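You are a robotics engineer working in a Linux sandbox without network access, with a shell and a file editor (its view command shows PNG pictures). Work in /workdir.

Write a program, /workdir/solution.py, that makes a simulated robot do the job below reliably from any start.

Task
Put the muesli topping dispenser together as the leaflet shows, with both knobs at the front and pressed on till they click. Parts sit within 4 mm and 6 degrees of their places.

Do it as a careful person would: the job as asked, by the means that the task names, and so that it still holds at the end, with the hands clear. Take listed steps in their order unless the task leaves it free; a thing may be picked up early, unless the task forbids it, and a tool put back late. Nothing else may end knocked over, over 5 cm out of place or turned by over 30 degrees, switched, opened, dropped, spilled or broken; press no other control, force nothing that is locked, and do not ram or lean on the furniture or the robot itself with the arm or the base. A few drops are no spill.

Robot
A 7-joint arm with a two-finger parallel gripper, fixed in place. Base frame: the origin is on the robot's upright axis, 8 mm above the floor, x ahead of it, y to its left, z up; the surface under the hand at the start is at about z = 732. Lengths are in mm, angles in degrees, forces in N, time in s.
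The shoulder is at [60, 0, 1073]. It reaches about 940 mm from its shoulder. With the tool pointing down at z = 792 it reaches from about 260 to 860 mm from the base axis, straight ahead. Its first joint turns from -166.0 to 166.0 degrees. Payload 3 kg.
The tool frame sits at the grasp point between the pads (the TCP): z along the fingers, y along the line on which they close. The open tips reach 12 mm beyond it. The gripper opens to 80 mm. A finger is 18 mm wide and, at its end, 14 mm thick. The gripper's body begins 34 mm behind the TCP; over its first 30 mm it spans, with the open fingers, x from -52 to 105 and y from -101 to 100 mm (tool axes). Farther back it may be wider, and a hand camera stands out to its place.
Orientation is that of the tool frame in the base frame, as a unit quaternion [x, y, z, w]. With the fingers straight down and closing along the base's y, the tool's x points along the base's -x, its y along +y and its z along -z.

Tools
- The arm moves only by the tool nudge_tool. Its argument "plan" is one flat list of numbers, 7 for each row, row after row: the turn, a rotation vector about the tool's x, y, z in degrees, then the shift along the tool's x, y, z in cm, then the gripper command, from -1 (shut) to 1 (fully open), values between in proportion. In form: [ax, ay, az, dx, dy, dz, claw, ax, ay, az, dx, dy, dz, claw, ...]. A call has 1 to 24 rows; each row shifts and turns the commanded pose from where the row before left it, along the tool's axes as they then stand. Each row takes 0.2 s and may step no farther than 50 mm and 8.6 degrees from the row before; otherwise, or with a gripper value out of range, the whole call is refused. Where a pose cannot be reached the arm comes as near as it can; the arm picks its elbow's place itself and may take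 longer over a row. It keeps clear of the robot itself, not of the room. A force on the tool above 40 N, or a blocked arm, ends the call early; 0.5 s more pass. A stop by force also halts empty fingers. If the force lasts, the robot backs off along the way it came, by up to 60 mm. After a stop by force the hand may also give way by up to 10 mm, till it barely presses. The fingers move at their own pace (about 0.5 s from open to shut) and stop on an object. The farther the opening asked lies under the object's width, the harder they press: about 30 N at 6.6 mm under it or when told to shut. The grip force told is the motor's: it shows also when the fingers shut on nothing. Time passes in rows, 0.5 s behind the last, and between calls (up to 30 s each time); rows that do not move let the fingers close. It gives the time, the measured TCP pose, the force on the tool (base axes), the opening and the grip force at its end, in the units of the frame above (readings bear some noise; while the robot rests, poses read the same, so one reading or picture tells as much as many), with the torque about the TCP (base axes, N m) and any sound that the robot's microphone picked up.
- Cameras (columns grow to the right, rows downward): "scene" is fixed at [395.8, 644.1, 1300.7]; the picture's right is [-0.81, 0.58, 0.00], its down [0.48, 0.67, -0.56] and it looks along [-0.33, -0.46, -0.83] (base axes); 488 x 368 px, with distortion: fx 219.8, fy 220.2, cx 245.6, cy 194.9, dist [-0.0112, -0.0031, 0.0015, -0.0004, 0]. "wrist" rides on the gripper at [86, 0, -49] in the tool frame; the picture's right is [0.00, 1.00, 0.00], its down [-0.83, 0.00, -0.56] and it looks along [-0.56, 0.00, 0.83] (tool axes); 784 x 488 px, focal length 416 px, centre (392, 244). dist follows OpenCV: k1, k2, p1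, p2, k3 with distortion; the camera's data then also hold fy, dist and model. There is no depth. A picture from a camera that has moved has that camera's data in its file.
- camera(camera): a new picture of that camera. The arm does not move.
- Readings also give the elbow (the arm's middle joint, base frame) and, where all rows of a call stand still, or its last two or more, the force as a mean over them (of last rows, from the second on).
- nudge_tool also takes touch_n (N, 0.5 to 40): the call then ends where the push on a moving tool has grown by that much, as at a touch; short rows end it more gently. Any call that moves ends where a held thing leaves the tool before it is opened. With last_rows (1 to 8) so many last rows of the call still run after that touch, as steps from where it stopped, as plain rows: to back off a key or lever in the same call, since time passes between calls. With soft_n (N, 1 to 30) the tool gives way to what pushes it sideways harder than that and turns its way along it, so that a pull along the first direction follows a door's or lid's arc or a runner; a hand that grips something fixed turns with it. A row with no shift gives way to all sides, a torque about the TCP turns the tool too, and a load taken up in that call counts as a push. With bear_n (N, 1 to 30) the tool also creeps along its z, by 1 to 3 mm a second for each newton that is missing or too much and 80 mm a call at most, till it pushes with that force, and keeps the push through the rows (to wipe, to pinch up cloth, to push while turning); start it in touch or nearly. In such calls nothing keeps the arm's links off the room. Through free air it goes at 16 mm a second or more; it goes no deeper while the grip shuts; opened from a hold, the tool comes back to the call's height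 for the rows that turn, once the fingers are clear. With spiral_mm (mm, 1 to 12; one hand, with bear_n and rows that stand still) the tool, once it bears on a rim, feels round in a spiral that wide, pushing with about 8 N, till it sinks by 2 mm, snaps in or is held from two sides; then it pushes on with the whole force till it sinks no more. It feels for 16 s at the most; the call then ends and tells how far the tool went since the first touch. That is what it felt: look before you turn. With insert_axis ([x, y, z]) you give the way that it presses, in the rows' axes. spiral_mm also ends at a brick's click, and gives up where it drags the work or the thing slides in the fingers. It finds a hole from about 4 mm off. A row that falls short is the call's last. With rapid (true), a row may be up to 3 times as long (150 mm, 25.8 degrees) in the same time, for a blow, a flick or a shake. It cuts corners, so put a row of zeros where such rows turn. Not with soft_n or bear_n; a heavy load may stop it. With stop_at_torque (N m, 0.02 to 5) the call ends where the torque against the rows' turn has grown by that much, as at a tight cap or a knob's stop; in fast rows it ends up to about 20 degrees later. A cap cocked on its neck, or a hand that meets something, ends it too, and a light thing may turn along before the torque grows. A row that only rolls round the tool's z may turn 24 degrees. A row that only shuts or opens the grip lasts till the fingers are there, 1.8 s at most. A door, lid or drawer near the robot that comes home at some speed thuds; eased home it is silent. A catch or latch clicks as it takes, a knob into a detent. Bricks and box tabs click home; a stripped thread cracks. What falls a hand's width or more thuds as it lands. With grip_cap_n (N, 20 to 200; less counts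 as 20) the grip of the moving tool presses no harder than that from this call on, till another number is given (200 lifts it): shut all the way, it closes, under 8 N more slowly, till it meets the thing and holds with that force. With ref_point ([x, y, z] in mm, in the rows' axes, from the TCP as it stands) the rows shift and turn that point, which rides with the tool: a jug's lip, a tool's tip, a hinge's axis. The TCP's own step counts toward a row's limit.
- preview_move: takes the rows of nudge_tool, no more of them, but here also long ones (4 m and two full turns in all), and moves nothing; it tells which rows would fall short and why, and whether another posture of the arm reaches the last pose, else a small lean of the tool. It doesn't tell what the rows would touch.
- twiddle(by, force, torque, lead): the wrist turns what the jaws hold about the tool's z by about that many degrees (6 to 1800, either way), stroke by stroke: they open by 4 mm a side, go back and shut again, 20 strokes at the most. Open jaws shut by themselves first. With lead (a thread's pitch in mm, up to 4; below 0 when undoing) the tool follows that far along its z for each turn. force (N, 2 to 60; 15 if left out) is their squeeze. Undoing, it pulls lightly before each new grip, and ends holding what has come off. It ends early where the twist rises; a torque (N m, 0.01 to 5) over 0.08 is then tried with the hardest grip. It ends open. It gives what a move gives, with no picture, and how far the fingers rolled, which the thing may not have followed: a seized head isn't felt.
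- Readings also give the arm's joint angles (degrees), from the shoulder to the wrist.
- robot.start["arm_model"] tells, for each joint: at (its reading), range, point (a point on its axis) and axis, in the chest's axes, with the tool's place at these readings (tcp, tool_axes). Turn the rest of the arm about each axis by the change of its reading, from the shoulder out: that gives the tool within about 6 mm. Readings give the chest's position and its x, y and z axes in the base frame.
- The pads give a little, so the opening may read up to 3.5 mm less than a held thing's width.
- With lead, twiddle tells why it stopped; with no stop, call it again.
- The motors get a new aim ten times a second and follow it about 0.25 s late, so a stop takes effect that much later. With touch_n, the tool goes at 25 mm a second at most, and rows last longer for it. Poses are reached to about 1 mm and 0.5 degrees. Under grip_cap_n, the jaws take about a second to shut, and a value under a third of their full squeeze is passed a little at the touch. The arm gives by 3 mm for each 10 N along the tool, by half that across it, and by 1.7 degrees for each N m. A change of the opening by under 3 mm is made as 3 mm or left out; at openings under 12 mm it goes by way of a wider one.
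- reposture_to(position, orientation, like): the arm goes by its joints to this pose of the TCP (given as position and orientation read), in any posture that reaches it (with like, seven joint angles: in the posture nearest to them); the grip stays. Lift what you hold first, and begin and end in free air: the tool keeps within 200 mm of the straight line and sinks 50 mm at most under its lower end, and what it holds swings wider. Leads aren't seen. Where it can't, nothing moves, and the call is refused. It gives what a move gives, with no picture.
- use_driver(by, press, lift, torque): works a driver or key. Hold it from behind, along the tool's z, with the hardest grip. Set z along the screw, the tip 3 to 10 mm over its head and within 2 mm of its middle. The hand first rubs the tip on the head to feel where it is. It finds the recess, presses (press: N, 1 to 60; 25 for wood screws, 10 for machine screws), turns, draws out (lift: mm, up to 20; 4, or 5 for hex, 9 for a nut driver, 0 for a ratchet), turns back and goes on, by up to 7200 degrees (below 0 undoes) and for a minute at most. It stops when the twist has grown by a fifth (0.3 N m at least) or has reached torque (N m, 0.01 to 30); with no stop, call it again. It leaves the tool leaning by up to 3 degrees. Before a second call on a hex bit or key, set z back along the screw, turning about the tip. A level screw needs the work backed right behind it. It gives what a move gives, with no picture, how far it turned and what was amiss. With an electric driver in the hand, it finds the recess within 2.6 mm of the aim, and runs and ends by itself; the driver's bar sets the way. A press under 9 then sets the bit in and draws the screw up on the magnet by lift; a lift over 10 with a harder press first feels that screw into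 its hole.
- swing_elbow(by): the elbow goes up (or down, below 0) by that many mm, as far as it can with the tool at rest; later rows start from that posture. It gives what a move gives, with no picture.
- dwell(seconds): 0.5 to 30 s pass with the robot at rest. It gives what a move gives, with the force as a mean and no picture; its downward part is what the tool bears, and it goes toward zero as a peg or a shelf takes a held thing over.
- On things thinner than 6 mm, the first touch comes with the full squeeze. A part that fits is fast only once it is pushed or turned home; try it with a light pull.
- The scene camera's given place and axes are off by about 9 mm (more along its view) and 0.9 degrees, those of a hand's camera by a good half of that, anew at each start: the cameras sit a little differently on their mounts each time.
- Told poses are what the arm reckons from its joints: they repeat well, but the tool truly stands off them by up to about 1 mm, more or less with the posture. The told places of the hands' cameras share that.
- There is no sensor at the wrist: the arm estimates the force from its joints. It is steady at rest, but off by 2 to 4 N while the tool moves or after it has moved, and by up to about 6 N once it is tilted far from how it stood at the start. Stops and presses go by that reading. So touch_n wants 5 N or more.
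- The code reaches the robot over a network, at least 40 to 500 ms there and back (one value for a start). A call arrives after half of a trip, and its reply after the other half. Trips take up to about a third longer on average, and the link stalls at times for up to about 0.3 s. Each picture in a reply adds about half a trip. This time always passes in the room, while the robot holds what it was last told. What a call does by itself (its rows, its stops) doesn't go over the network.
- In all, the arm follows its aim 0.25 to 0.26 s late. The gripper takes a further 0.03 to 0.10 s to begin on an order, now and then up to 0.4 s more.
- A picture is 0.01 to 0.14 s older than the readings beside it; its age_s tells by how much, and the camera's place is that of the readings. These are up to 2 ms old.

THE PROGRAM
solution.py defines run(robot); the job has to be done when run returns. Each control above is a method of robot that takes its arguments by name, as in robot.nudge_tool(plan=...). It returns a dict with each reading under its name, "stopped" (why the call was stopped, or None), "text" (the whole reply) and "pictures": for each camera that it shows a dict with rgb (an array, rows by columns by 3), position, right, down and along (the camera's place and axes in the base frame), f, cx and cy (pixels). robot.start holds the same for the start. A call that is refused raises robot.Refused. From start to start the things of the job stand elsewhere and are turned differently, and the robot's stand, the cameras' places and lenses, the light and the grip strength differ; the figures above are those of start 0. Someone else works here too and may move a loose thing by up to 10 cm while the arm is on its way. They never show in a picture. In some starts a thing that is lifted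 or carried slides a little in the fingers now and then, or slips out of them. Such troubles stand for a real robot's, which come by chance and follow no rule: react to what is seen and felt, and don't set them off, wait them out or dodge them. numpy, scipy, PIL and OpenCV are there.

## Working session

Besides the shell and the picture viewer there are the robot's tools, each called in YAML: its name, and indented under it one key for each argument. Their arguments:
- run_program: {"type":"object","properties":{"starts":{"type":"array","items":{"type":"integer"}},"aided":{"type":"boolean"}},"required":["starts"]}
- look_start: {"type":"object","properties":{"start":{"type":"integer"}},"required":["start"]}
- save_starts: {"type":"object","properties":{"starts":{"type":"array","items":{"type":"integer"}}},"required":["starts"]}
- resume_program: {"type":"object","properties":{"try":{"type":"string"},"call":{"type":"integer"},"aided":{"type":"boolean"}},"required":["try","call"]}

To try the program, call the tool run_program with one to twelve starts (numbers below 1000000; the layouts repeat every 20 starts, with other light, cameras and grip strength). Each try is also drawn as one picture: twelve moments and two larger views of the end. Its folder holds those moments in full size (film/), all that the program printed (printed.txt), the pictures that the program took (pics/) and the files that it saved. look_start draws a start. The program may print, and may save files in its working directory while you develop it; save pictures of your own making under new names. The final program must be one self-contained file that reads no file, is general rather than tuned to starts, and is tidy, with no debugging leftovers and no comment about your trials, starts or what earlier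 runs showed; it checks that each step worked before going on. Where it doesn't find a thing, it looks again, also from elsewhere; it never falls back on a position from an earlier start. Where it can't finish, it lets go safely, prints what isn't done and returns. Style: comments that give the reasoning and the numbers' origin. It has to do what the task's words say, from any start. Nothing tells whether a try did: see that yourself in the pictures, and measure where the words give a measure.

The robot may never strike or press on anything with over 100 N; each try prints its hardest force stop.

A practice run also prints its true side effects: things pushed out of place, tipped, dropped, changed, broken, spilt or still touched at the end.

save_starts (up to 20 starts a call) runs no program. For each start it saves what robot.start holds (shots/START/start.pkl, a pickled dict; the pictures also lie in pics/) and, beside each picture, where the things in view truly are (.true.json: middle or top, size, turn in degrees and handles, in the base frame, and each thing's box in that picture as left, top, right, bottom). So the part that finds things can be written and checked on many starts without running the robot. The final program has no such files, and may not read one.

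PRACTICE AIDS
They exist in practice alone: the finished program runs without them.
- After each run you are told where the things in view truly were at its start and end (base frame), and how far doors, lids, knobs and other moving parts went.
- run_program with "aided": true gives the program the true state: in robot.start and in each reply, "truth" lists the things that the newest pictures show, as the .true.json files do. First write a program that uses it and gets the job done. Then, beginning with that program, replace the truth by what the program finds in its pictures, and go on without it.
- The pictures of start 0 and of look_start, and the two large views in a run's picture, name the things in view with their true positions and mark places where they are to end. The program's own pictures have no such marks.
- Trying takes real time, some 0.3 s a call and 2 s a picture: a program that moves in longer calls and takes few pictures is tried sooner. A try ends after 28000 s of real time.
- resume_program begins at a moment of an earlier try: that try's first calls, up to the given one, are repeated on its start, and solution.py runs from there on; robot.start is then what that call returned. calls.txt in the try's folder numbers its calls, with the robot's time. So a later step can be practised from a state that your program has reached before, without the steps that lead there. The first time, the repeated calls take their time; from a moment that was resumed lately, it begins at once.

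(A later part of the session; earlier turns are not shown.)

run_program:
  starts: [21,23,26,30,33,34,35,4]
  aided: true

```text
start 21: the program ran to its end; ended at 113 s after 74 calls; force stops 0; side effects: none; picture: runs/015_start21/film.png
truly, at the start (base frame, mm): cream chute middle [111.0, 594.0, 777.0], turned 23.0 degrees; green paddle wheel middle [522.0, 142.0, 781.0], turned -23.0 degrees; clear hopper middle [174.0, 660.0, 799.0], turned -41.0 degrees; hopper lid middle [591.0, 282.0, 755.0], turned -45.0 degrees; cream chute middle [164.0, 505.0, 777.0], turned 138.0 degrees; green paddle wheel middle [605.0, 141.0, 788.0], turned -45.0 degrees; clear hopper middle [219.0, 568.0, 799.0], turned -147.0 degrees; hopper lid middle [668.0, 205.0, 755.0], turned -45.0 degrees; black knob middle [464.0, 156.0, 751.0], turned 135.0 degrees; black knob middle [541.0, 78.0, 751.0], turned 135.0 degrees; dispenser stand middle [392.0, 390.0, 777.0], turned -47.0 degrees; chute tray middle [182.0, 578.0, 741.0], turned -41.0 degrees; topping dispenser leaflet middle [619.0, 634.0, 864.0], turned -44.0 degrees
truly, at the end (base frame, mm): cream chute middle [111.0, 594.0, 777.0], turned 23.0 degrees; green paddle wheel middle [522.0, 142.0, 781.0], turned -23.0 degrees; clear hopper middle [174.0, 660.0, 799.0], turned -41.0 degrees; hopper lid middle [591.0, 282.0, 755.0], turned -45.0 degrees; cream chute middle [164.0, 505.0, 777.0], turned 138.0 degrees; green paddle wheel middle [605.0, 141.0, 788.0], turned -45.0 degrees; clear hopper middle [219.0, 568.0, 799.0], turned -147.0 degrees; hopper lid middle [668.0, 205.0, 755.0], turned -45.0 degrees; black knob middle [464.0, 156.0, 751.0], turned 135.0 degrees; black knob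 middle [541.0, 78.0, 751.0], turned 135.0 degrees; chute tray middle [182.0, 578.0, 741.0], turned -41.0 degrees; dispenser stand middle [392.0, 390.0, 777.0], turned -47.0 degrees

start 23: the program ran to its end; ended at 116 s after 74 calls; force stops 0; side effects: none; picture: runs/015_start23/film.png
truly, at the start (base frame, mm): cream chute middle [308.0, 558.0, 778.0], turned 137.0 degrees; green paddle wheel middle [632.0, 130.0, 782.0], turned -50.0 degrees; clear hopper middle [386.0, 615.0, 797.0], turned -129.0 degrees; hopper lid middle [754.0, 204.0, 758.0], turned -54.0 degrees; cream chute middle [374.0, 496.0, 778.0], turned -147.0 degrees; green paddle wheel middle [745.0, 67.0, 788.0], turned -54.0 degrees; clear hopper middle [417.0, 547.0, 797.0], turned -48.0 degrees; hopper lid middle [821.0, 114.0, 758.0], turned -54.0 degrees; black knob middle [612.0, 99.0, 754.0], turned 126.0 degrees; black knob middle [678.0, 8.0, 754.0], turned 126.0 degrees; wheel rest middle [716.0, 106.0, 752.0], turned -54.0 degrees; wheel tray middle [716.0, 106.0, 746.0], turned -54.0 degrees; dispenser stand middle [538.0, 350.0, 777.0], turned -50.0 degrees
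truly, at the end (base frame, mm): cream chute middle [308.0, 558.0, 778.0], turned 137.0 degrees; clear hopper middle [386.0, 615.0, 797.0], turned -129.0 degrees; cream chute middle [374.0, 496.0, 778.0], turned -147.0 degrees; clear hopper middle [417.0, 547.0, 797.0], turned -48.0 degrees; chute tray middle [334.0, 555.0, 746.0], turned -48.0 degrees; dispenser stand middle [538.0, 350.0, 777.0], turned -50.0 degrees

start 26: the program ran to its end; ended at 119 s after 74 calls; force stops 0; side effects: none; picture: runs/015_start26/film.png
truly, at the start (base frame, mm): cream chute middle [344.0, 456.0, 790.0], turned 33.0 degrees; green paddle wheel middle [685.0, 24.0, 801.0], turned -59.0 degrees; clear hopper middle [412.0, 559.0, 812.0], turned 141.0 degrees; hopper lid middle [770.0, 69.0, 768.0], turned -59.0 degrees; cream chute middle [383.0, 402.0, 790.0], turned -64.0 degrees; green paddle wheel middle [742.0, -69.0, 801.0], turned -59.0 degrees; clear hopper middle [464.0, 495.0, 812.0], turned 39.0 degrees; hopper lid middle [821.0, -15.0, 768.0], turned -59.0 degrees; black knob middle [606.0, -30.0, 763.0], turned 121.0 degrees; black knob middle [656.0, -114.0, 763.0], turned 121.0 degrees; wheel rest middle [713.0, -22.0, 760.0], turned -59.0 degrees; wheel tray middle [713.0, -22.0, 754.0], turned -59.0 degrees; dispenser stand middle [574.0, 238.0, 789.0], turned -59.0 degrees
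truly, at the end (base frame, mm): green paddle wheel middle [685.0, 24.0, 801.0], turned -59.0 degrees; clear hopper middle [412.0, 559.0, 812.0], turned 141.0 degrees; hopper lid middle [770.0, 69.0, 768.0], turned -59.0 degrees; green paddle wheel middle [742.0, -69.0, 801.0], turned -59.0 degrees; clear hopper middle [464.0, 495.0, 812.0], turned 39.0 degrees; hopper lid middle [821.0, -15.0, 768.0], turned -59.0 degrees; black knob middle [606.0, -30.0, 763.0], turned 121.0 degrees; black knob middle [656.0, -114.0, 763.0], turned 121.0 degrees; chute tray middle [414.0, 477.0, 754.0], turned -64.0 degrees; dispenser stand middle [574.0, 238.0, 789.0], turned -59.0 degrees

start 30: the program ran to its end; ended at 106 s after 74 calls; force stops 0; side effects: none; picture: runs/015_start30/film.png
truly, at the start (base frame, mm): cream chute middle [290.0, 544.0, 776.0], turned 27.0 degrees; green paddle wheel middle [757.0, 151.0, 786.0], turned -52.0 degrees; clear hopper middle [381.0, 603.0, 796.0], turned -44.0 degrees; hopper lid middle [831.0, 211.0, 756.0], turned -52.0 degrees; cream chute middle [414.0, 521.0, 776.0], turned -30.0 degrees; green paddle wheel middle [744.0, 72.0, 780.0], turned -100.0 degrees; clear hopper middle [450.0, 582.0, 796.0], turned -38.0 degrees; hopper lid middle [894.0, 131.0, 756.0], turned -52.0 degrees; black knob middle [683.0, 93.0, 752.0], turned 128.0 degrees; black knob middle [746.0, 14.0, 752.0], turned 128.0 degrees; chute tray middle [369.0, 570.0, 744.0], turned -38.0 degrees
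truly, at the end (base frame, mm): cream chute middle [290.0, 544.0, 776.0], turned 27.0 degrees; green paddle wheel middle [757.0, 151.0, 786.0], turned -52.0 degrees; clear hopper middle [381.0, 603.0, 796.0], turned -44.0 degrees; hopper lid middle [831.0, 211.0, 756.0], turned -52.0 degrees; cream chute middle [414.0, 521.0, 776.0], turned -30.0 degrees; green paddle wheel middle [744.0, 72.0, 780.0], turned -100.0 degrees; clear hopper middle [450.0, 582.0, 796.0], turned -38.0 degrees; hopper lid middle [894.0, 131.0, 756.0], turned -52.0 degrees; black knob middle [683.0, 93.0, 752.0], turned 128.0 degrees; black knob middle [746.0, 14.0, 752.0], turned 128.0 degrees; chute tray middle [369.0, 570.0, 744.0], turned -38.0 degrees; dispenser stand middle [577.0, 368.0, 775.0], turned -47.0 degrees; topping dispenser leaflet middle [756.0, 626.0, 864.0], turned -49.0 degrees

start 33: the program ran to its end; ended at 116 s after 74 calls; force stops 0; side effects: none; picture: runs/015_start33/film.png
truly, at the start (base frame, mm): cream chute middle [481.0, 351.0, 771.0], turned 14.0 degrees; green paddle wheel middle [473.0, -217.0, 781.0], turned -94.0 degrees; clear hopper middle [555.0, 308.0, 791.0], turned -16.0 degrees; hopper lid middle [570.0, -224.0, 751.0], turned -94.0 degrees; cream chute middle [481.0, 244.0, 771.0], turned 32.0 degrees; green paddle wheel middle [466.0, -315.0, 781.0], turned -94.0 degrees; clear hopper middle [571.0, 235.0, 791.0], turned -102.0 degrees; hopper lid middle [562.0, -322.0, 751.0], turned -94.0 degrees; black knob middle [376.0, -210.0, 748.0], turned 86.0 degrees; black knob middle [369.0, -307.0, 748.0], turned 86.0 degrees; chute tray middle [522.0, 300.0, 739.0], turned -102.0 degrees
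truly, at the end (base frame, mm): cream chute middle [481.0, 351.0, 771.0], turned 14.0 degrees; green paddle wheel middle [473.0, -217.0, 781.0], turned -94.0 degrees; clear hopper middle [555.0, 308.0, 791.0], turned -16.0 degrees; hopper lid middle [570.0, -224.0, 751.0], turned -94.0 degrees; cream chute middle [481.0, 244.0, 771.0], turned 32.0 degrees; green paddle wheel middle [466.0, -315.0, 781.0], turned -94.0 degrees; clear hopper middle [571.0, 235.0, 791.0], turned -102.0 degrees; hopper lid middle [562.0, -322.0, 751.0], turned -94.0 degrees; chute tray middle [522.0, 300.0, 739.0], turned -102.0 degrees; dispenser stand middle [519.0, 8.0, 770.0], turned -95.0 degrees

start 34: the program ran to its end; ended at 105 s after 74 calls; force stops 0; side effects: none; picture: runs/015_start34/film.png
truly, at the start (base frame, mm): cream chute middle [66.0, 691.0, 784.0], turned 83.0 degrees; green paddle wheel middle [542.0, 340.0, 794.0], turned -42.0 degrees; clear hopper middle [133.0, 766.0, 805.0], turned -73.0 degrees; hopper lid middle [606.0, 415.0, 763.0], turned -42.0 degrees; cream chute middle [139.0, 638.0, 784.0], turned -27.0 degrees; green paddle wheel middle [508.0, 296.0, 788.0], turned 42.0 degrees; clear hopper middle [218.0, 709.0, 805.0], turned 71.0 degrees; hopper lid middle [688.0, 340.0, 763.0], turned -42.0 degrees; black knob middle [474.0, 269.0, 759.0], turned 138.0 degrees; black knob middle [556.0, 194.0, 759.0], turned 138.0 degrees; dispenser stand middle [392.0, 498.0, 783.0], turned -41.0 degrees; wheel rest middle [581.0, 305.0, 756.0], turned -42.0 degrees; wheel tray middle [581.0, 305.0, 750.0], turned -42.0 degrees; topping dispenser leaflet middle [592.0, 706.0, 875.0], turned -43.0 degrees
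truly, at the end (base frame, mm): cream chute middle [66.0, 691.0, 784.0], turned 83.0 degrees; green paddle wheel middle [542.0, 340.0, 794.0], turned -42.0 degrees; clear hopper middle [133.0, 766.0, 805.0], turned -73.0 degrees; hopper lid middle [606.0, 415.0, 763.0], turned -42.0 degrees; cream chute middle [139.0, 638.0, 784.0], turned -27.0 degrees; green paddle wheel middle [508.0, 296.0, 788.0], turned 42.0 degrees; clear hopper middle [218.0, 709.0, 805.0], turned 71.0 degrees; hopper lid middle [688.0, 340.0, 763.0], turned -42.0 degrees; black knob middle [474.0, 269.0, 759.0], turned 138.0 degrees; black knob middle [556.0, 194.0, 759.0], turned 138.0 degrees; chute tray middle [115.0, 687.0, 750.0], turned -35.0 degrees; dispenser stand middle [392.0, 498.0, 783.0], turned -41.0 degrees; breakfast tray middle [-136.0, 1065.0, 753.0], turned -41.0 degrees

start 35: the program ran to its end; ended at 110 s after 74 calls; force stops 0; side effects: none; picture: runs/015_start35/film.png
truly, at the start (base frame, mm): cream chute middle [391.0, 541.0, 786.0], turned 30.0 degrees; green paddle wheel middle [758.0, 118.0, 797.0], turned -57.0 degrees; clear hopper middle [486.0, 593.0, 808.0], turned -55.0 degrees; hopper lid middle [840.0, 170.0, 764.0], turned -57.0 degrees; cream chute middle [476.0, 457.0, 786.0], turned 44.0 degrees; green paddle wheel middle [816.0, 28.0, 797.0], turned -57.0 degrees; clear hopper middle [542.0, 538.0, 808.0], turned 100.0 degrees; hopper lid middle [897.0, 80.0, 764.0], turned -57.0 degrees; black knob middle [676.0, 65.0, 760.0], turned 123.0 degrees; black knob middle [733.0, -25.0, 760.0], turned 123.0 degrees; chute tray middle [469.0, 509.0, 751.0], turned -55.0 degrees
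truly, at the end (base frame, mm): cream chute middle [391.0, 541.0, 786.0], turned 30.0 degrees; green paddle wheel middle [758.0, 118.0, 797.0], turned -57.0 degrees; clear hopper middle [486.0, 593.0, 808.0], turned -55.0 degrees; cream chute middle [476.0, 457.0, 786.0], turned 44.0 degrees; green paddle wheel middle [816.0, 28.0, 797.0], turned -57.0 degrees; clear hopper middle [542.0, 538.0, 808.0], turned 100.0 degrees; hopper lid middle [897.0, 80.0, 764.0], turned -57.0 degrees; black knob middle [733.0, -25.0, 760.0], turned 123.0 degrees; chute tray middle [469.0, 509.0, 751.0], turned -55.0 degrees; dispenser stand middle [642.0, 305.0, 785.0], turned -57.0 degrees

start 4: the program ran to its end; ended at 113 s after 74 calls; force stops 0; side effects: none; picture: runs/015_start4/film.png
truly, at the start (base frame, mm): cream chute middle [155.0, 622.0, 778.0], turned -37.0 degrees; green paddle wheel middle [634.0, 276.0, 788.0], turned -38.0 degrees; clear hopper middle [207.0, 672.0, 798.0], turned 131.0 degrees; hopper lid middle [690.0, 355.0, 757.0], turned -38.0 degrees; cream chute middle [253.0, 587.0, 778.0], turned 128.0 degrees; green paddle wheel middle [715.0, 213.0, 788.0], turned -38.0 degrees; clear hopper middle [326.0, 647.0, 798.0], turned -37.0 degrees; hopper lid middle [778.0, 286.0, 757.0], turned -38.0 degrees; black knob middle [571.0, 203.0, 753.0], turned 142.0 degrees; black knob middle [659.0, 134.0, 753.0], turned 142.0 degrees; wheel rest middle [675.0, 244.0, 750.0], turned -38.0 degrees; wheel tray middle [675.0, 244.0, 744.0], turned -38.0 degrees
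truly, at the end (base frame, mm): cream chute middle [155.0, 622.0, 778.0], turned -37.0 degrees; green paddle wheel middle [634.0, 276.0, 788.0], turned -38.0 degrees; clear hopper middle [207.0, 672.0, 798.0], turned 131.0 degrees; hopper lid middle [690.0, 355.0, 757.0], turned -38.0 degrees; cream chute middle [253.0, 587.0, 778.0], turned 128.0 degrees; green paddle wheel middle [715.0, 213.0, 788.0], turned -38.0 degrees; clear hopper middle [326.0, 647.0, 798.0], turned -37.0 degrees; hopper lid middle [778.0, 286.0, 757.0], turned -38.0 degrees; black knob middle [571.0, 203.0, 753.0], turned 142.0 degrees; black knob middle [659.0, 134.0, 753.0], turned 142.0 degrees; chute tray middle [241.0, 635.0, 744.0], turned -37.0 degrees; dispenser stand middle [467.0, 453.0, 777.0], turned -43.0 degrees
```

```bash
cd /workdir && ls && ls src dev runs && cat src/10_geometry.py src/20_shape.py src/30_vision.py
```

```text
dev
pics
runs
shots
solution.py
src
start0
dev:
cal0.json
collect.py
fit_stand.py
geo.py
io_.py
kin.py
lib0.py
lib1.py
mont.py
run1.py
run2.py
run3.py
run4.py

runs:
002_start0
003_start0
004_start0
005_start0
005_start1
005_start4
006_start0
007_start0
008_start0
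008_start20
009_start20
010_start20
011_start12
011_start4
011_start5
011_start9
012_start4
013_start4
014_start4
015_start21
015_start23
015_start26
015_start30
015_start33
015_start34
015_start35
015_start4

src:
10_geometry.py
20_shape.py
30_vision.py
50_arm.py
import itertools

import cv2
import numpy as np
from scipy.ndimage import maximum_filter
from scipy.spatial.transform import Rotation

# ---------------------------------------------------------------- geometry

EX, EY, UP = np.eye(3)


def unit(v):
    v = np.asarray(v, float)
    return v / np.maximum(np.linalg.norm(v, axis=-1, keepdims=True), 1e-9)


def turn(rotvec):
    """Rotation matrix of a rotation vector in degrees."""
    return Rotation.from_rotvec(rotvec, degrees=True).as_matrix()


def rotvec_of(R):
    return Rotation.from_matrix(R).as_rotvec(degrees=True)


def heading(v):
    return float(np.degrees(np.arctan2(v[1], v[0])))


def wrap(angle, period=360.0):
    return (angle + period / 2) % period - period / 2


def angle_between(a, b):
    return float(np.degrees(np.arccos(np.clip(unit(a) @ unit(b), -1, 1))))


class Pose:
    """A rigid transform. `a @ b` chains two, calling one maps points."""

    def __init__(self, p=(0, 0, 0), R=None):
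        self.p = np.array(p, float)
        self.R = np.eye(3) if R is None else np.array(R, float)

    def __matmul__(self, other):
        return Pose(self.p + self.R @ other.p, self.R @ other.R)

    def __call__(self, points):
        return np.asarray(points, float) @ self.R.T + self.p

    def inv(self):
        return Pose(-self.p @ self.R, self.R.T)

    def moved(self, shift):
        return Pose(self.p + shift, self.R)

    def gap(self, other):
        return float(np.linalg.norm(self.p - other.p))


# ---------------------------------------------------------------- shapes


class Shape:
    """Edges that a camera can see on a thing, and boxes that stand for its bulk.

    An edge sample is a row: point, direction, radius, group. A radius other than 0 marks the
    outline of a cylinder, which lies that far beside the axis whatever the viewpoint.
    """

    def __init__(self, spacing):
        self.spacing = spacing
        self.edges = np.zeros((0, 8))
        self.boxes = []  # (pose, half sizes) of what blocks the view

    def line(self, a, b, radius=0.0, group=0):
        a, b = np.array(a, float), np.array(b, float)
        n = max(1, round(np.linalg.norm(b - a) / self.spacing))
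        rows = [[*(a + (b - a) * (i + 0.5) / n), *unit(b - a), radius, group] for i in range(n)]
        self.edges = np.vstack([self.edges, rows])

    def rect(self, x0, x1, y0, y1, z, corner=0.0, group=0):
        for y in (y0, y1):
            self.line((x0 + corner, y, z), (x1 - corner, y, z), group=group)
        for x in (x0, x1):
            self.line((x, y0 + corner, z), (x, y1 - corner, z), group=group)

    def square(self, half, z, corner=0.0, group=0):
        self.rect(-half, half, -half, half, z, corner, group)

    def circle(self, radius, z, group=0):
        n = max(12, round(2 * np.pi * radius / self.spacing))
        a = np.arange(n) * 2 * np.pi / n
        rows = [[radius * c, radius * s, z, -s, c, 0, 0, group] for c, s in zip(np.cos(a), np.sin(a))]
        self.edges = np.vstack([self.edges, rows])

    def box(self, x0, x1, y0, y1, z0, z1, yaw=0.0):
        low, high = np.array([x0, y0, z0], float), np.array([x1, y1, z1], float)
        R = turn(yaw * UP)
        self.boxes.append((Pose(R @ (low + high) / 2, R), np.abs(high - low) / 2))

    def cylinder(self, radius, z0, z1, group=0):
        for side in (-1, 1):
            self.line((0, 0, z0), (0, 0, z1), side * radius, group)
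        for yaw in (0, 45, 90, 135):  # four slabs that make up the inscribed octagon
            self.box(-0.92 * radius, 0.92 * radius, -0.38 * radius, 0.38 * radius, z0, z1, yaw)


# ---------------------------------------------------------------- pictures

# The hand camera's told place on the tool; its axes are the picture's right, down and along.
NOMINAL_MOUNT = Pose((86.5, 0, -48.5), np.array([[0, 1, 0], [-0.8264, 0, -0.5630], [-0.5630, 0, 0.8264]]).T)


class View:
    """One picture of the hand camera, with the tool's pose and its colour gradients."""

    def __init__(self, picture, width):
        told = Pose(picture["position"], np.array([picture["right"], picture["down"], picture["along"]]).T)
        self.tool = told @ NOMINAL_MOUNT.inv()
        self.width = width
        self.rgb = np.asarray(picture["rgb"], np.uint8)
        self.f = picture["f"]
        self.centre = np.array([picture["cx"], picture["cy"]]) - 0.5
        self.size = np.array(self.rgb.shape[1::-1])
        # In logarithms an edge is as strong in shadow as in light; the 40 keeps the grain of
        # the darkest areas from counting as edges.
        soft = cv2.GaussianBlur(np.log(self.rgb.astype(np.float32) + 40), (0, 0), 0.6)
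        self.gx = cv2.Sobel(soft, -1, 1, 0, scale=1 / 8)
        self.gy = cv2.Sobel(soft, -1, 0, 1, scale=1 / 8)
        # Most of a picture is plain surface, so the median gradient measures the grain.
        self.grain = max(0.003, float(np.median(np.linalg.norm(self.gx[::3, ::3], axis=2))))
        self.blockers = []  # boxes of a thing in the hand
        self.mount(NOMINAL_MOUNT)

    def mount(self, mount):
        self.camera = self.tool @ mount

    def project(self, points, camera=None):
        camera = camera or self.camera
        q = (points - camera.p) @ camera.R
        return q[..., :2] / np.maximum(q[..., 2:], 1.0) * self.f + self.centre

    def inside(self, uv, margin=3):
        return np.all((uv > margin) & (uv < self.size - 1 - margin), axis=-1)

    def edge_profiles(self, uv, normal, reach):
        """Edges met along each normal within `reach` px: their offsets and a strength of 0 to 1."""
        steps = np.arange(-reach - 1, reach + 2)
        tangent = normal[:, ::-1] * (1, -1)
        line = uv[:, None] + steps[:, None] * normal[:, None]
        gx = gy = 0
        for side in (-1.5, 0, 1.5):  # averaging along the edge lifts faint ones out of the grain
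            at = (line + side * tangent[:, None]).astype(np.float32)
            gx = gx + cv2.remap(self.gx, at, None, cv2.INTER_LINEAR) / 3
            gy = gy + cv2.remap(self.gy, at, None, cv2.INTER_LINEAR) / 3
        nx, ny = normal[:, :1, None], normal[:, 1:, None]
        across = np.linalg.norm(gx * nx + gy * ny, axis=2)
        along = np.linalg.norm(gx * ny - gy * nx, axis=2)[:, 1:-1]
        left, mid, right = across[:, :-2], across[:, 1:-1], across[:, 2:]
        peak = (mid > left) & (mid >= right) & (along < 0.35 * mid)
        offset = steps[1:-1] + 0.5 * (right - left) / np.maximum(2 * mid - left - right, 1e-9) * peak
        return offset, peak * mid ** 2 / (mid ** 2 + (3 * self.grain) ** 2)


def hidden(points, eye, boxes):
    """Which points lie behind a box. Boxes count 0.4 mm smaller, so as not to hide their own edges."""
    out = np.zeros(len(points), bool)
    for pose, half in boxes:
        start = (eye - pose.p) @ pose.R
        ray = (points - eye) @ pose.R + 1e-9
        a, b = (0.4 - half - start) / ray, (half - 0.4 - start) / ray
        enter, leave = np.minimum(a, b).max(1), np.maximum(a, b).min(1)
        out |= (enter < leave) & (enter < 1) & (leave > 0)
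    return out


def finger_boxes(width):
    """The fingers in the tool frame: 18 x 14 mm at the tip, thickening to 27 mm at the root."""
    boxes = []
    for side in (-1, 1):
        for z0, z1, thick, wide in ((-8, 12, 15, 18), (-20, -8, 22, 21), (-36, -20, 27, 21)):
            middle = (0, side * (width + thick) / 2, (z0 + z1) / 2)
            boxes.append((Pose(middle), np.array([wide, thick, z1 - z0]) / 2))
    return boxes


def placed_boxes(boxes, pose, scale=1.0, grow=0.0):
    return [(pose @ Pose(b.p * scale, b.R), half * scale + grow) for b, half in boxes]


def edge_points(edges, pose, scale, eye):
    """Where edge samples lie in the base frame as seen from `eye`, and their directions."""
    points, directions = pose(edges[:, :3] * scale), edges[:, 3:6] @ pose.R.T
    if edges[:, 6].any():
        points = points + edges[:, 6:7] * scale * unit(np.cross(directions, points - eye))
    return points, directions
```

```bash
cd /workdir && cat src/50_arm.py dev/geo.py dev/fit_stand.py dev/collect.py dev/mont.py dev/io_.py
```

```text
# ---------------------------------------------------------------- the arm

# Tool axes with the fingers down and the camera looking along +x, and with the fingers along
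# +x and the camera on top.
FINGERS_DOWN = np.diag([-1.0, 1.0, -1.0])
FINGERS_LEVEL = np.array([UP, -EY, EX]).T


class Setback(Exception):
    """A step did not work out; the caller looks again and plans anew."""


class Kinematics:
    """The arm's geometry from robot.start["arm_model"]; all methods take many postures at once."""

    def __init__(self, start):
        model = start["arm_model"]
        chest = Pose(start["chest position"], np.array(start["chest axes"]).T)
        self.at = np.array(model["at"])
        self.low, self.high = np.array(model["range"]).T
        self.points = chest(model["point"])
        self.axes = unit(np.array(model["axis"]) @ chest.R.T)
        self.tool = chest @ Pose(model["tcp"], np.array(model["tool_axes"]).T)
        self.shoulder = self.points[0]

    def forward(self, q):
        """TCP positions, tool axes, and a point and the axis of each joint."""
        q = np.atleast_2d(q)
        R, shift = np.tile(np.eye(3), (len(q), 1, 1)), np.zeros((len(q), 3))
        points, axes = [], []
        for j in range(7):
            points.append(R @ self.points[j] + shift)
            axes.append(R @ self.axes[j])
            R = R @ turn((q[:, j] - self.at[j])[:, None] * self.axes[j])
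            shift = points[-1] - R @ self.points[j]
        return R @ self.tool.p + shift, R @ self.tool.R, np.stack(points, 1), np.stack(axes, 1)

    def pose(self, q):
        p, R = self.forward(q)[:2]
        return Pose(p[0], R[0])

    def solve(self, q, p, R=None):
        """Damped least squares from the postures q to position p (and axes R). 300 mm weigh as 1 rad."""
        q = np.atleast_2d(q).astype(float)
        for _ in range(50):
            tcp, tool_axes, points, axes = self.forward(q)
            error, J = (p - tcp) / 300, np.cross(axes, tcp[:, None] - points) / 300
            if R is not None:
                error = np.hstack([error, np.radians(rotvec_of(R @ tool_axes.transpose(0, 2, 1)))])
                J = np.concatenate([J, axes], 2)
            arrived = np.linalg.norm(error, axis=1) < 0.003
            if arrived.all():
                break
            damped = J.transpose(0, 2, 1) @ J + 0.003 * np.eye(J.shape[2])
            step = (J @ np.linalg.solve(damped, error[..., None]))[..., 0]
            step *= np.minimum(1, 0.3 / (np.abs(step).max(1, keepdims=True) + 1e-9))
            q = np.clip(q + np.degrees(step), self.low + 2, self.high - 2)
        return q, arrived

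    def margin(self, q):
        return np.minimum(q - self.low, self.high - q).min(-1)

    def bearing(self, p):
        return heading(p - self.shoulder)

    def wrist_yaw(self, pose):
        """Turn of a downward tool against the arm's plane, within the last joint's range."""
        flat = pose.R @ FINGERS_DOWN
        yaw = np.degrees(np.arctan2(flat[1, 0] - flat[0, 1], flat[0, 0] + flat[1, 1]))
        middle = -(self.low[6] + self.high[6]) / 2
        return wrap(yaw - self.bearing(pose.p) - middle) + middle

    def elbow_up(self, pose):
        """An easy posture with the elbow up that reaches the pose, or None."""
        seed = [self.bearing(pose.p), 25, 0, 110, 0, 45, -self.wrist_yaw(pose)]
        q, arrived = self.solve(seed, pose.p, pose.R)
        q = q[0]
        # The arm is straight at 27 degrees of joint 4, and past 75 of joint 5 the wrist flips.
        easy = self.margin(q) > 8 and q[3] > 42 and abs(q[4]) < 75 and q[5] > 4
        return q if arrived[0] and easy else None

    def elbow_out(self, pose):
        """The posture for a level tool that points away: elbow out to the right, wrist flipped."""
        seeds = np.array([self.bearing(pose.p) - 85, 78, 55, 145, 140, 62, -58])
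        seeds = seeds + np.random.default_rng(0).normal(0, 15, (40, 7))
        q, arrived = self.solve(seeds, pose.p, pose.R)
        heights = self.forward(q)[2][:, :, 2] - pose.p[2]
        # Elbow and wrist have to stay above the tool, which itself is clear of the table.
        q = q[arrived & (heights[:, 3] > 80) & (heights[:, 4] > 0) & (q[:, 1] > 0) & (q[:, 4] > 0)]
        return q[self.margin(q).argmax()] if len(q) else None


class Arm:
    """Moves in the base frame on top of nudge_tool, whose rows count from the commanded pose."""

    def __init__(self, robot):
        self.robot = robot
        self.kin = Kinematics(robot.start)
        self.claw = 1.0
        self.sounds = []
        self.read(robot.start)
        self.aim = self.pose

    def read(self, reply):
        self.pose = Pose(reply["position"], Rotation.from_quat(reply["orientation"]).as_matrix())
        self.joints = np.array(reply["joint angles"])
        self.force = np.array(reply["wrist_force"])
        self.width = reply["width"]
        if reply.get("heard"):
            self.sounds.append(str(reply["heard"]))
        return reply["stopped"]

    def move(self, *waypoints, step=40.0, swing=8.0, rest=0, **options):
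        """Straight lines through the waypoints, `step` mm and `swing` degrees a row at most.

        Returns why the robot stopped early, or None.
        """
        path = [self.aim]
        for goal in waypoints:
            start = path[-1]
            rotation = rotvec_of(start.R.T @ goal.R)
            n = max(1, int(np.ceil(max(start.gap(goal) / step, np.linalg.norm(rotation) / swing))))
            for part in np.arange(1, n + 1) / n:
                path.append(Pose(start.p + (goal.p - start.p) * part, start.R @ turn(rotation * part)))
        path += path[-1:] * rest
        for first in range(0, len(path) - 1, 24):
            piece = path[first:first + 25]
            plan = []
            for a, b in zip(piece, piece[1:]):
                row = a.inv() @ b
                plan += [*rotvec_of(row.R), *row.p / 10, self.claw]
            stopped = self.read(self.robot.nudge_tool(plan=[float(x) for x in plan], **options))
            self.aim = piece[-1]
            if stopped:
                self.aim = self.nearest_on(piece)
                return stopped
        return None

    def nearest_on(self, path):
        """After a stop the commanded pose lies on the path, as far along as the tool got."""
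        places = []
        for a, b in zip(path, path[1:]):
            way = b.p - a.p
            part = np.clip((self.pose.p - a.p) @ way / (way @ way + 1e-9), 0, 1)
            places.append(Pose(a.p + way * part, a.R @ turn(rotvec_of(a.R.T @ b.R) * part)))
        return min(places, key=self.pose.gap)

    def wait(self, seconds=0.5):
        self.read(self.robot.dwell(seconds=seconds))

    def settle(self, goal, **speed):
        """Go to a pose in free air and come to rest on it, taking out any drift of the commanded pose."""
        for _ in range(3):
            stopped = self.move(goal, rest=3, **speed)
            if stopped:
                raise Setback(stopped)
            if self.pose.gap(goal) < 1.5 and np.linalg.norm(rotvec_of(goal.R.T @ self.pose.R)) < 0.7:
                return
            self.wait()
            self.aim = self.pose
        if self.pose.gap(goal) > 4:
            raise Setback("the arm falls short of its goal")

    def grip(self, width):
        self.claw = float(np.clip(width / 40 - 1, -1, 1))
        self.move(self.aim)

    def reposture(self, goal, posture):
        """Change posture in short legs that keep the TCP near the straight line to the goal."""
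        for leg_degrees in (30, 16):
            start, origin = self.joints, self.pose.p
            n = int(np.ceil(np.abs(posture - start).max() / leg_degrees))
            try:
                for part in np.arange(1, n) / max(n, 1):
                    q = self.kin.solve(start + (posture - start) * part, origin + (goal.p - origin) * part)[0][0]
                    self.leg(self.kin.pose(q), q)
                return self.leg(goal, posture)
            except self.robot.Refused:
                continue
        raise Setback("no way into the next posture")

    def leg(self, pose, posture):
        orientation = Rotation.from_matrix(pose.R).as_quat().tolist()
        stopped = self.read(self.robot.reposture_to(position=pose.p.tolist(), orientation=orientation,
                                                    like=posture.tolist()))
        self.aim = self.pose if stopped else pose
        if stopped:
            raise Setback(stopped)

    def arc(self, goal, height):
        """Waypoints of a downward tool: up to `height`, round the shoulder, and down to the goal."""
        ends = []
        for pose in (self.aim, goal):
            bearing, yaw = self.kin.bearing(pose.p), self.kin.wrist_yaw(pose)
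            lean = rotvec_of((turn((bearing + yaw) * UP) @ FINGERS_DOWN).T @ pose.R)
            radius = np.linalg.norm((pose.p - self.kin.shoulder)[:2])
            ends.append(np.array([bearing, yaw, radius, max(height, pose.p[2]), *lean]))
        change = np.abs(ends[1] - ends[0])
        length = np.linalg.norm([np.radians(change[0]) * max(ends[0][2], ends[1][2]), *change[2:4]])
        swing = np.linalg.norm([(ends[1] - ends[0])[:2].sum(), *change[4:]])
        waypoints = []
        for bearing, yaw, radius, z, *lean in np.linspace(*ends, 2 + int(max(length / 39, swing / 7.8))):
            p = self.kin.shoulder + turn(bearing * UP) @ EX * radius
            waypoints.append(Pose((*p[:2], z), turn((bearing + yaw) * UP) @ FINGERS_DOWN @ turn(lean)))
        return waypoints + [goal]


def viewpoint(eye, target):
    """The tool pose that puts the hand camera at `eye`, looking at `target`."""
    look = np.asarray(target, float) - eye
    lean = angle_between(NOMINAL_MOUNT.R[:, 2], UP) - angle_between(look, -UP)
    R = turn(heading(look) * UP) @ FINGERS_DOWN @ turn(lean * EY)
    return Pose(eye - R @ NOMINAL_MOUNT.p, R)


import sys,json,glob
from PIL import Image
for f in ('10_geometry','20_shape','30_vision'): exec(open(f'/workdir/src/{f}.py').read())
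np.set_printoptions(suppress=True,precision=2,linewidth=200)
def loadpic(f):
    d=json.load(open(f[:-4]+'.json')); d['rgb']=np.array(Image.open(f).convert('RGB')); return d
class FS(Shape):
    """fixed sample counts, for shape fitting"""
    def line(self,a,b,radius=0.,group=0):
        sp=self.spacing; self.spacing=np.linalg.norm(np.array(b,float)-a)/12; Shape.line(self,a,b,radius,group); self.spacing=sp
    def circle(self,r,z,group=0):
        sp=self.spacing; self.spacing=2*np.pi*r/32; Shape.circle(self,r,z,group); self.spacing=sp
def mountof(d): return NOMINAL_MOUNT@Pose([d['c0'],d['c1'],d['c2']],turn([d['c3'],d['c4'],d['c5']]))
def gfit(build,d,sig,views,sched=(6,4,3,2,1.5,1,1,.7,.7),verbose=True):
    """build(d,view)-> list of (shape,pose,scale)"""
    d=dict(d); d0=dict(d); keys=list(sig)
    def uvs(d):
        out=[]; items=build(d)
        for v in views:
            cam=v.tool@mountof(d); f0=v.f; v.f=f0*d.get('fs',1)
            out.append([v.project(edge_points(sh.edges,po(v) if callable(po) and not isinstance(po,Pose) else po,sc,cam.p)[0],cam) for sh,po,sc in items]); v.f=f0
        return out
    for s in sched:
        U=uvs(d); D=[uvs({**d,k:d[k]+sig[k]*.01}) for k in keys]; A=[];b=[];W=[]; items=build(d); per=[]
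        for i,v in enumerate(views):
            v.mount(mountof(d)); its=[(sh,po(v) if not isinstance(po,Pose) else po,sc,isinstance(po,Pose)) for sh,po,sc in items]
            boxes=sum([placed_boxes(sh.boxes,po,sc) for sh,po,sc,_ in its],[]); v.dbg=[]; rr=[]
            for j,(sh,po,sc,world) in enumerate(its):
                P,T=edge_points(sh.edges,po,sc,v.camera.p); uv=U[i][j]; t=v.project(P+T)-v.project(P); n=unit(t[:,::-1]*(1,-1))
                ok=v.inside(uv)&~hidden(P,v.camera.p,boxes+(placed_boxes(finger_boxes(v.width),v.tool,grow=1.5) if world else []))
                if not ok.any(): continue
                off,st=v.edge_profiles(uv[ok],n[ok],int(3*s+1)); w=st*np.exp(-off**2/2/(1.5*s)**2); m=w.argmax(1); r=np.arange(len(m))
                A.append(np.stack([((Dk[i][j]-uv)*n).sum(1)[ok]*100 for Dk in D],1)); b.append(off[r,m]); W.append(w[r,m]); v.dbg.append((uv[ok],w[r,m],off[r,m],np.where(ok)[0])); rr.append(w[r,m])
            per.append(np.concatenate(rr).mean() if rr else 0)
        A=np.vstack(A);b=np.concatenate(b);W=np.concatenate(W)
        x0=np.array([(d[k]-d0[k])/sig[k] for k in keys]); Hh=A.T@(A*W[:,None])/s**2+np.eye(len(keys))
        x=np.linalg.solve(Hh,A.T@(W*b)/s**2-x0)
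        for k,xx in zip(keys,x): d[k]+=xx*sig[k]
    sd=np.sqrt(np.diag(np.linalg.inv(Hh)))
    if verbose: print('rms %.2f'%np.sqrt((W*b*b).sum()/W.sum()),np.array(per),' '.join('%s=%.*f(%.2f)'%(k,4 if sig[k]<.2 else 2,d[k],e*sig[k]) for k,e in zip(keys,sd)))
    return d
def draw(views,out,cols=3,size=(520,390),crop=True):
    M=Image.new('RGB',(size[0]*cols,size[1]*((len(views)+cols-1)//cols)))
    for i,v in enumerate(views):
        if not v.dbg: continue
        uv=np.vstack([x[0] for x in v.dbg]); w=np.concatenate([x[1] for x in v.dbg])
        lo,hi=(uv.min(0)-15,uv.max(0)+15) if crop else (np.zeros(2),v.size); k=min(np.array(size)/(hi-lo)); c=(lo+hi)/2
        T=np.array([[k,0,size[0]/2-k*c[0]],[0,k,size[1]/2-k*c[1]]]); im=cv2.warpAffine((255*(v.rgb/255.)**.7).astype(np.uint8),T,size,flags=cv2.INTER_CUBIC)
        for p,ww in zip(uv@T[:,:2].T+T[:,2],w): cv2.circle(im,tuple(np.round(p).astype(int).tolist()),1,(0,90,255) if ww>.4 else (255,0,0),-1)
        M.paste(Image.fromarray(im),(i%cols*size[0],i//cols*size[1]))
    M.save(out)
exec(open('/workdir/dev/geo.py').read())
fs=['002_start0/pics/000','002_start0/pics/009','002_start0/pics/011','002_start0/pics/014','003_start0/pics/011','003_start0/pics/014','003_start0/pics/021','003_start0/pics/018','003_start0/pics/030']
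fs=[f'runs/{f}_wrist.png' for f in fs]+sorted(glob.glob('runs/004_start0/pics/*wrist.png'))[1:2]+sorted(glob.glob('runs/007_start0/pics/*wrist.png'))[-5:-4]
views=[View(loadpic(f),80) for f in fs]
def stand(d):
    s=FS(1); s.rect(-100,100,-d['by'],d['by'],d['bz']); s.rect(-100,100,-d['by'],d['by'],0); s.box(-100,100,-d['by'],d['by'],0,d['bz'])
    for z in (d['sz'],d['sz0']): s.rect(-d['sx'],d['sx'],d['sy0'],d['sy1'],z)
    s.line((-d['sx'],d['seam'],d['sz']),(d['sx'],d['seam'],d['sz']))
    h=d['h'];hy=d['hy']
    for k in (-1,1):
        for z in (d['sz'],d['sz0']): s.rect(k*d['hx']-h,k*d['hx']+h,hy-h,hy+h,z)
        s.rect(k*d['lx']-d['lw'],k*d['lx']+d['lw'],d['ly0'],d['ly1'],d['bz'])
        s.box(k*(d['hx']+h),k*d['sx'],d['sy0'],d['sy1'],d['sz0'],d['sz'])
    s.box(-d['hx']+h,d['hx']-h,d['sy0'],d['sy1'],d['sz0'],d['sz']); s.box(-d['sx'],d['sx'],d['sy0'],hy-h,d['sz0'],d['sz']); s.box(-d['sx'],d['sx'],hy+h,d['sy1'],d['sz0'],d['sz']); s.box(-d['sx'],d['sx'],d['seam'],d['sy1'],0,d['sz'])
    return [(s,Pose((d['x'],d['y'],d['z']),turn(d['yaw']*UP)),d['s'])]
d=dict(c0=4.3,c1=0,c2=0,c3=0,c4=0,c5=0,x=345,y=494,z=732,yaw=-36,s=.962,by=70,bz=8,sz=78,sz0=70,sx=88,sy0=-27,sy1=55,seam=42,h=21,hy=5,hx=52,lx=52,lw=34,ly0=-66,ly1=-46,fs=1)
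cam=dict(c0=5,c1=5,c2=5,c3=.5,c4=.5,c5=.5)
best=None
for c0 in (-4,4):
  for c1 in (-3,3):
   for c2 in (-4,4):
    e=gfit(stand,{**d,'c0':c0,'c1':c1,'c2':c2},cam,views,(5,3,2,1),False); sc=np.mean(np.concatenate([x[1] for v in views for x in v.dbg]))
    if best is None or sc>best[0]: best=(sc,e)
d=best[1]
d=gfit(stand,d,{**cam,**dict(x=2,y=2,z=2,yaw=1,s=.01),**{k:2 for k in 'by bz sz sz0 sx sy0 sy1 seam h hy hx lx lw ly0 ly1'.split()}},views,(3,2,2,1.5,1,1,.7,.7))
json.dump(d,open('/workdir/dev/cal0.json','w'))
draw(views[:4]+views[6:7]+views[-1:],'/tmp/a.png')
gfit(stand,d,{**cam,**dict(x=2,y=2,z=2,yaw=1,s=.01,fs=.02)},views,(1,.7,.7))
def run(robot):
    import json
    a=Arm(robot); meta=[]
    def go(p,h=1000):
        if a.kin.elbow_up(p) is None: print('unreach',p.p.round(),end=' '); return False
        a.move(*a.arc(p,h)); a.settle(p); return True
    def pic(tag):
        o=robot.camera(camera='wrist'); meta.append(dict(tag=tag,width=a.width,truth=o['truth'],p=a.pose.p.tolist(),R=a.pose.R.tolist())); json.dump(meta,open('meta.json','w')); return o['truth']
    T=[]
    for az in (45,5):
        if go(Pose(a.kin.shoulder+turn(az*UP)@EX*420,turn(az*UP)@FINGERS_DOWN)): T+=pic('scan')
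    st=[t for t in T if 'stand' in t['name']][0]; S=Pose((*st['centre'][:2],st['foot_top_z'][0]),turn(st['yaw']*UP))
    for eye,w in (((0,-150,260),80),((-130,-90,260),40),((130,-90,260),10),((130,30,270),60),((0,-70,330),80)):
        a.grip(w)
        if go(viewpoint(S(eye),S((0,0,40))),950): pic('stand')
    for x,tag in ((-300,'ctray'),(300,'wtray')):
        for dx,dy in ((-110,-190),(110,-190),(0,-110)):
            if go(viewpoint(S((x+dx,dy,360)),S((x,20,30)))): pic(tag)
    for n in ('knob','paddle','lid','cream','clear'):
        for h,yaw in ((130,35),(70,-25)):
            t=[t for t in meta[-1]['truth'] if n in t['name']][0]; p=np.array([*t['centre'][:2],t['foot_top_z'][1]+h])
            for lean in (0,-12,-25):
                if go(Pose(p,turn((a.kin.bearing(p)+yaw)*UP)@FINGERS_DOWN@turn(lean*EY)),950 if h>100 else 0): pic(n); break
import sys
from PIL import Image
out=sys.argv[1]; c=int(sys.argv[2]); sc=float(sys.argv[3]); fs=sys.argv[4:]
ims=[Image.open(f).convert('RGB') for f in fs]
ims=[im.resize((int(im.width*sc),int(im.height*sc)),Image.LANCZOS) for im in ims]
w=max(i.width for i in ims);h=max(i.height for i in ims)
M=Image.new('RGB',(w*c,h*((len(ims)+c-1)//c)))
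for j,im in enumerate(ims): M.paste(im,((j%c)*w,(j//c)*h))
M.save(out)
import json,glob,numpy as np,cv2
from PIL import Image
def loadpic(f):
    d=json.load(open(f[:-4]+'.json')); d['rgb']=np.array(Image.open(f).convert('RGB')); return d
def proj(pic,P):
    M=np.array([pic['right'],pic['down'],pic['along']]); q=(np.asarray(P,float)-pic['position'])@M.T
    return np.stack([q[...,0]/q[...,2]*pic['f']+pic['cx'],q[...,1]/q[...,2]*pic['f']+pic['cy']],-1)
def plane(pic,O,ex,ey,xr,yr,k=4,grid=10):
    xs=np.arange(xr[0],xr[1],1/k); ys=np.arange(yr[1],yr[0],-1/k)
    X,Y=np.meshgrid(xs,ys); uv=proj(pic,O+X[...,None]*ex+Y[...,None]*ey).astype(np.float32)-0.5
    im=cv2.remap(pic['rgb'],uv[...,0],uv[...,1],cv2.INTER_CUBIC)
    for x in range(int(np.ceil(xr[0]/grid)*grid),xr[1],grid):
        for y in range(int(np.ceil(yr[0]/grid)*grid),yr[1],grid):
            cv2.circle(im,(int((x-xr[0])*k),int((yr[1]-y)*k)),2 if x%(5*grid)==0 and y%(5*grid)==0 else 1,(255,0,0) if x and y else (0,0,255),-1)
    return im
```

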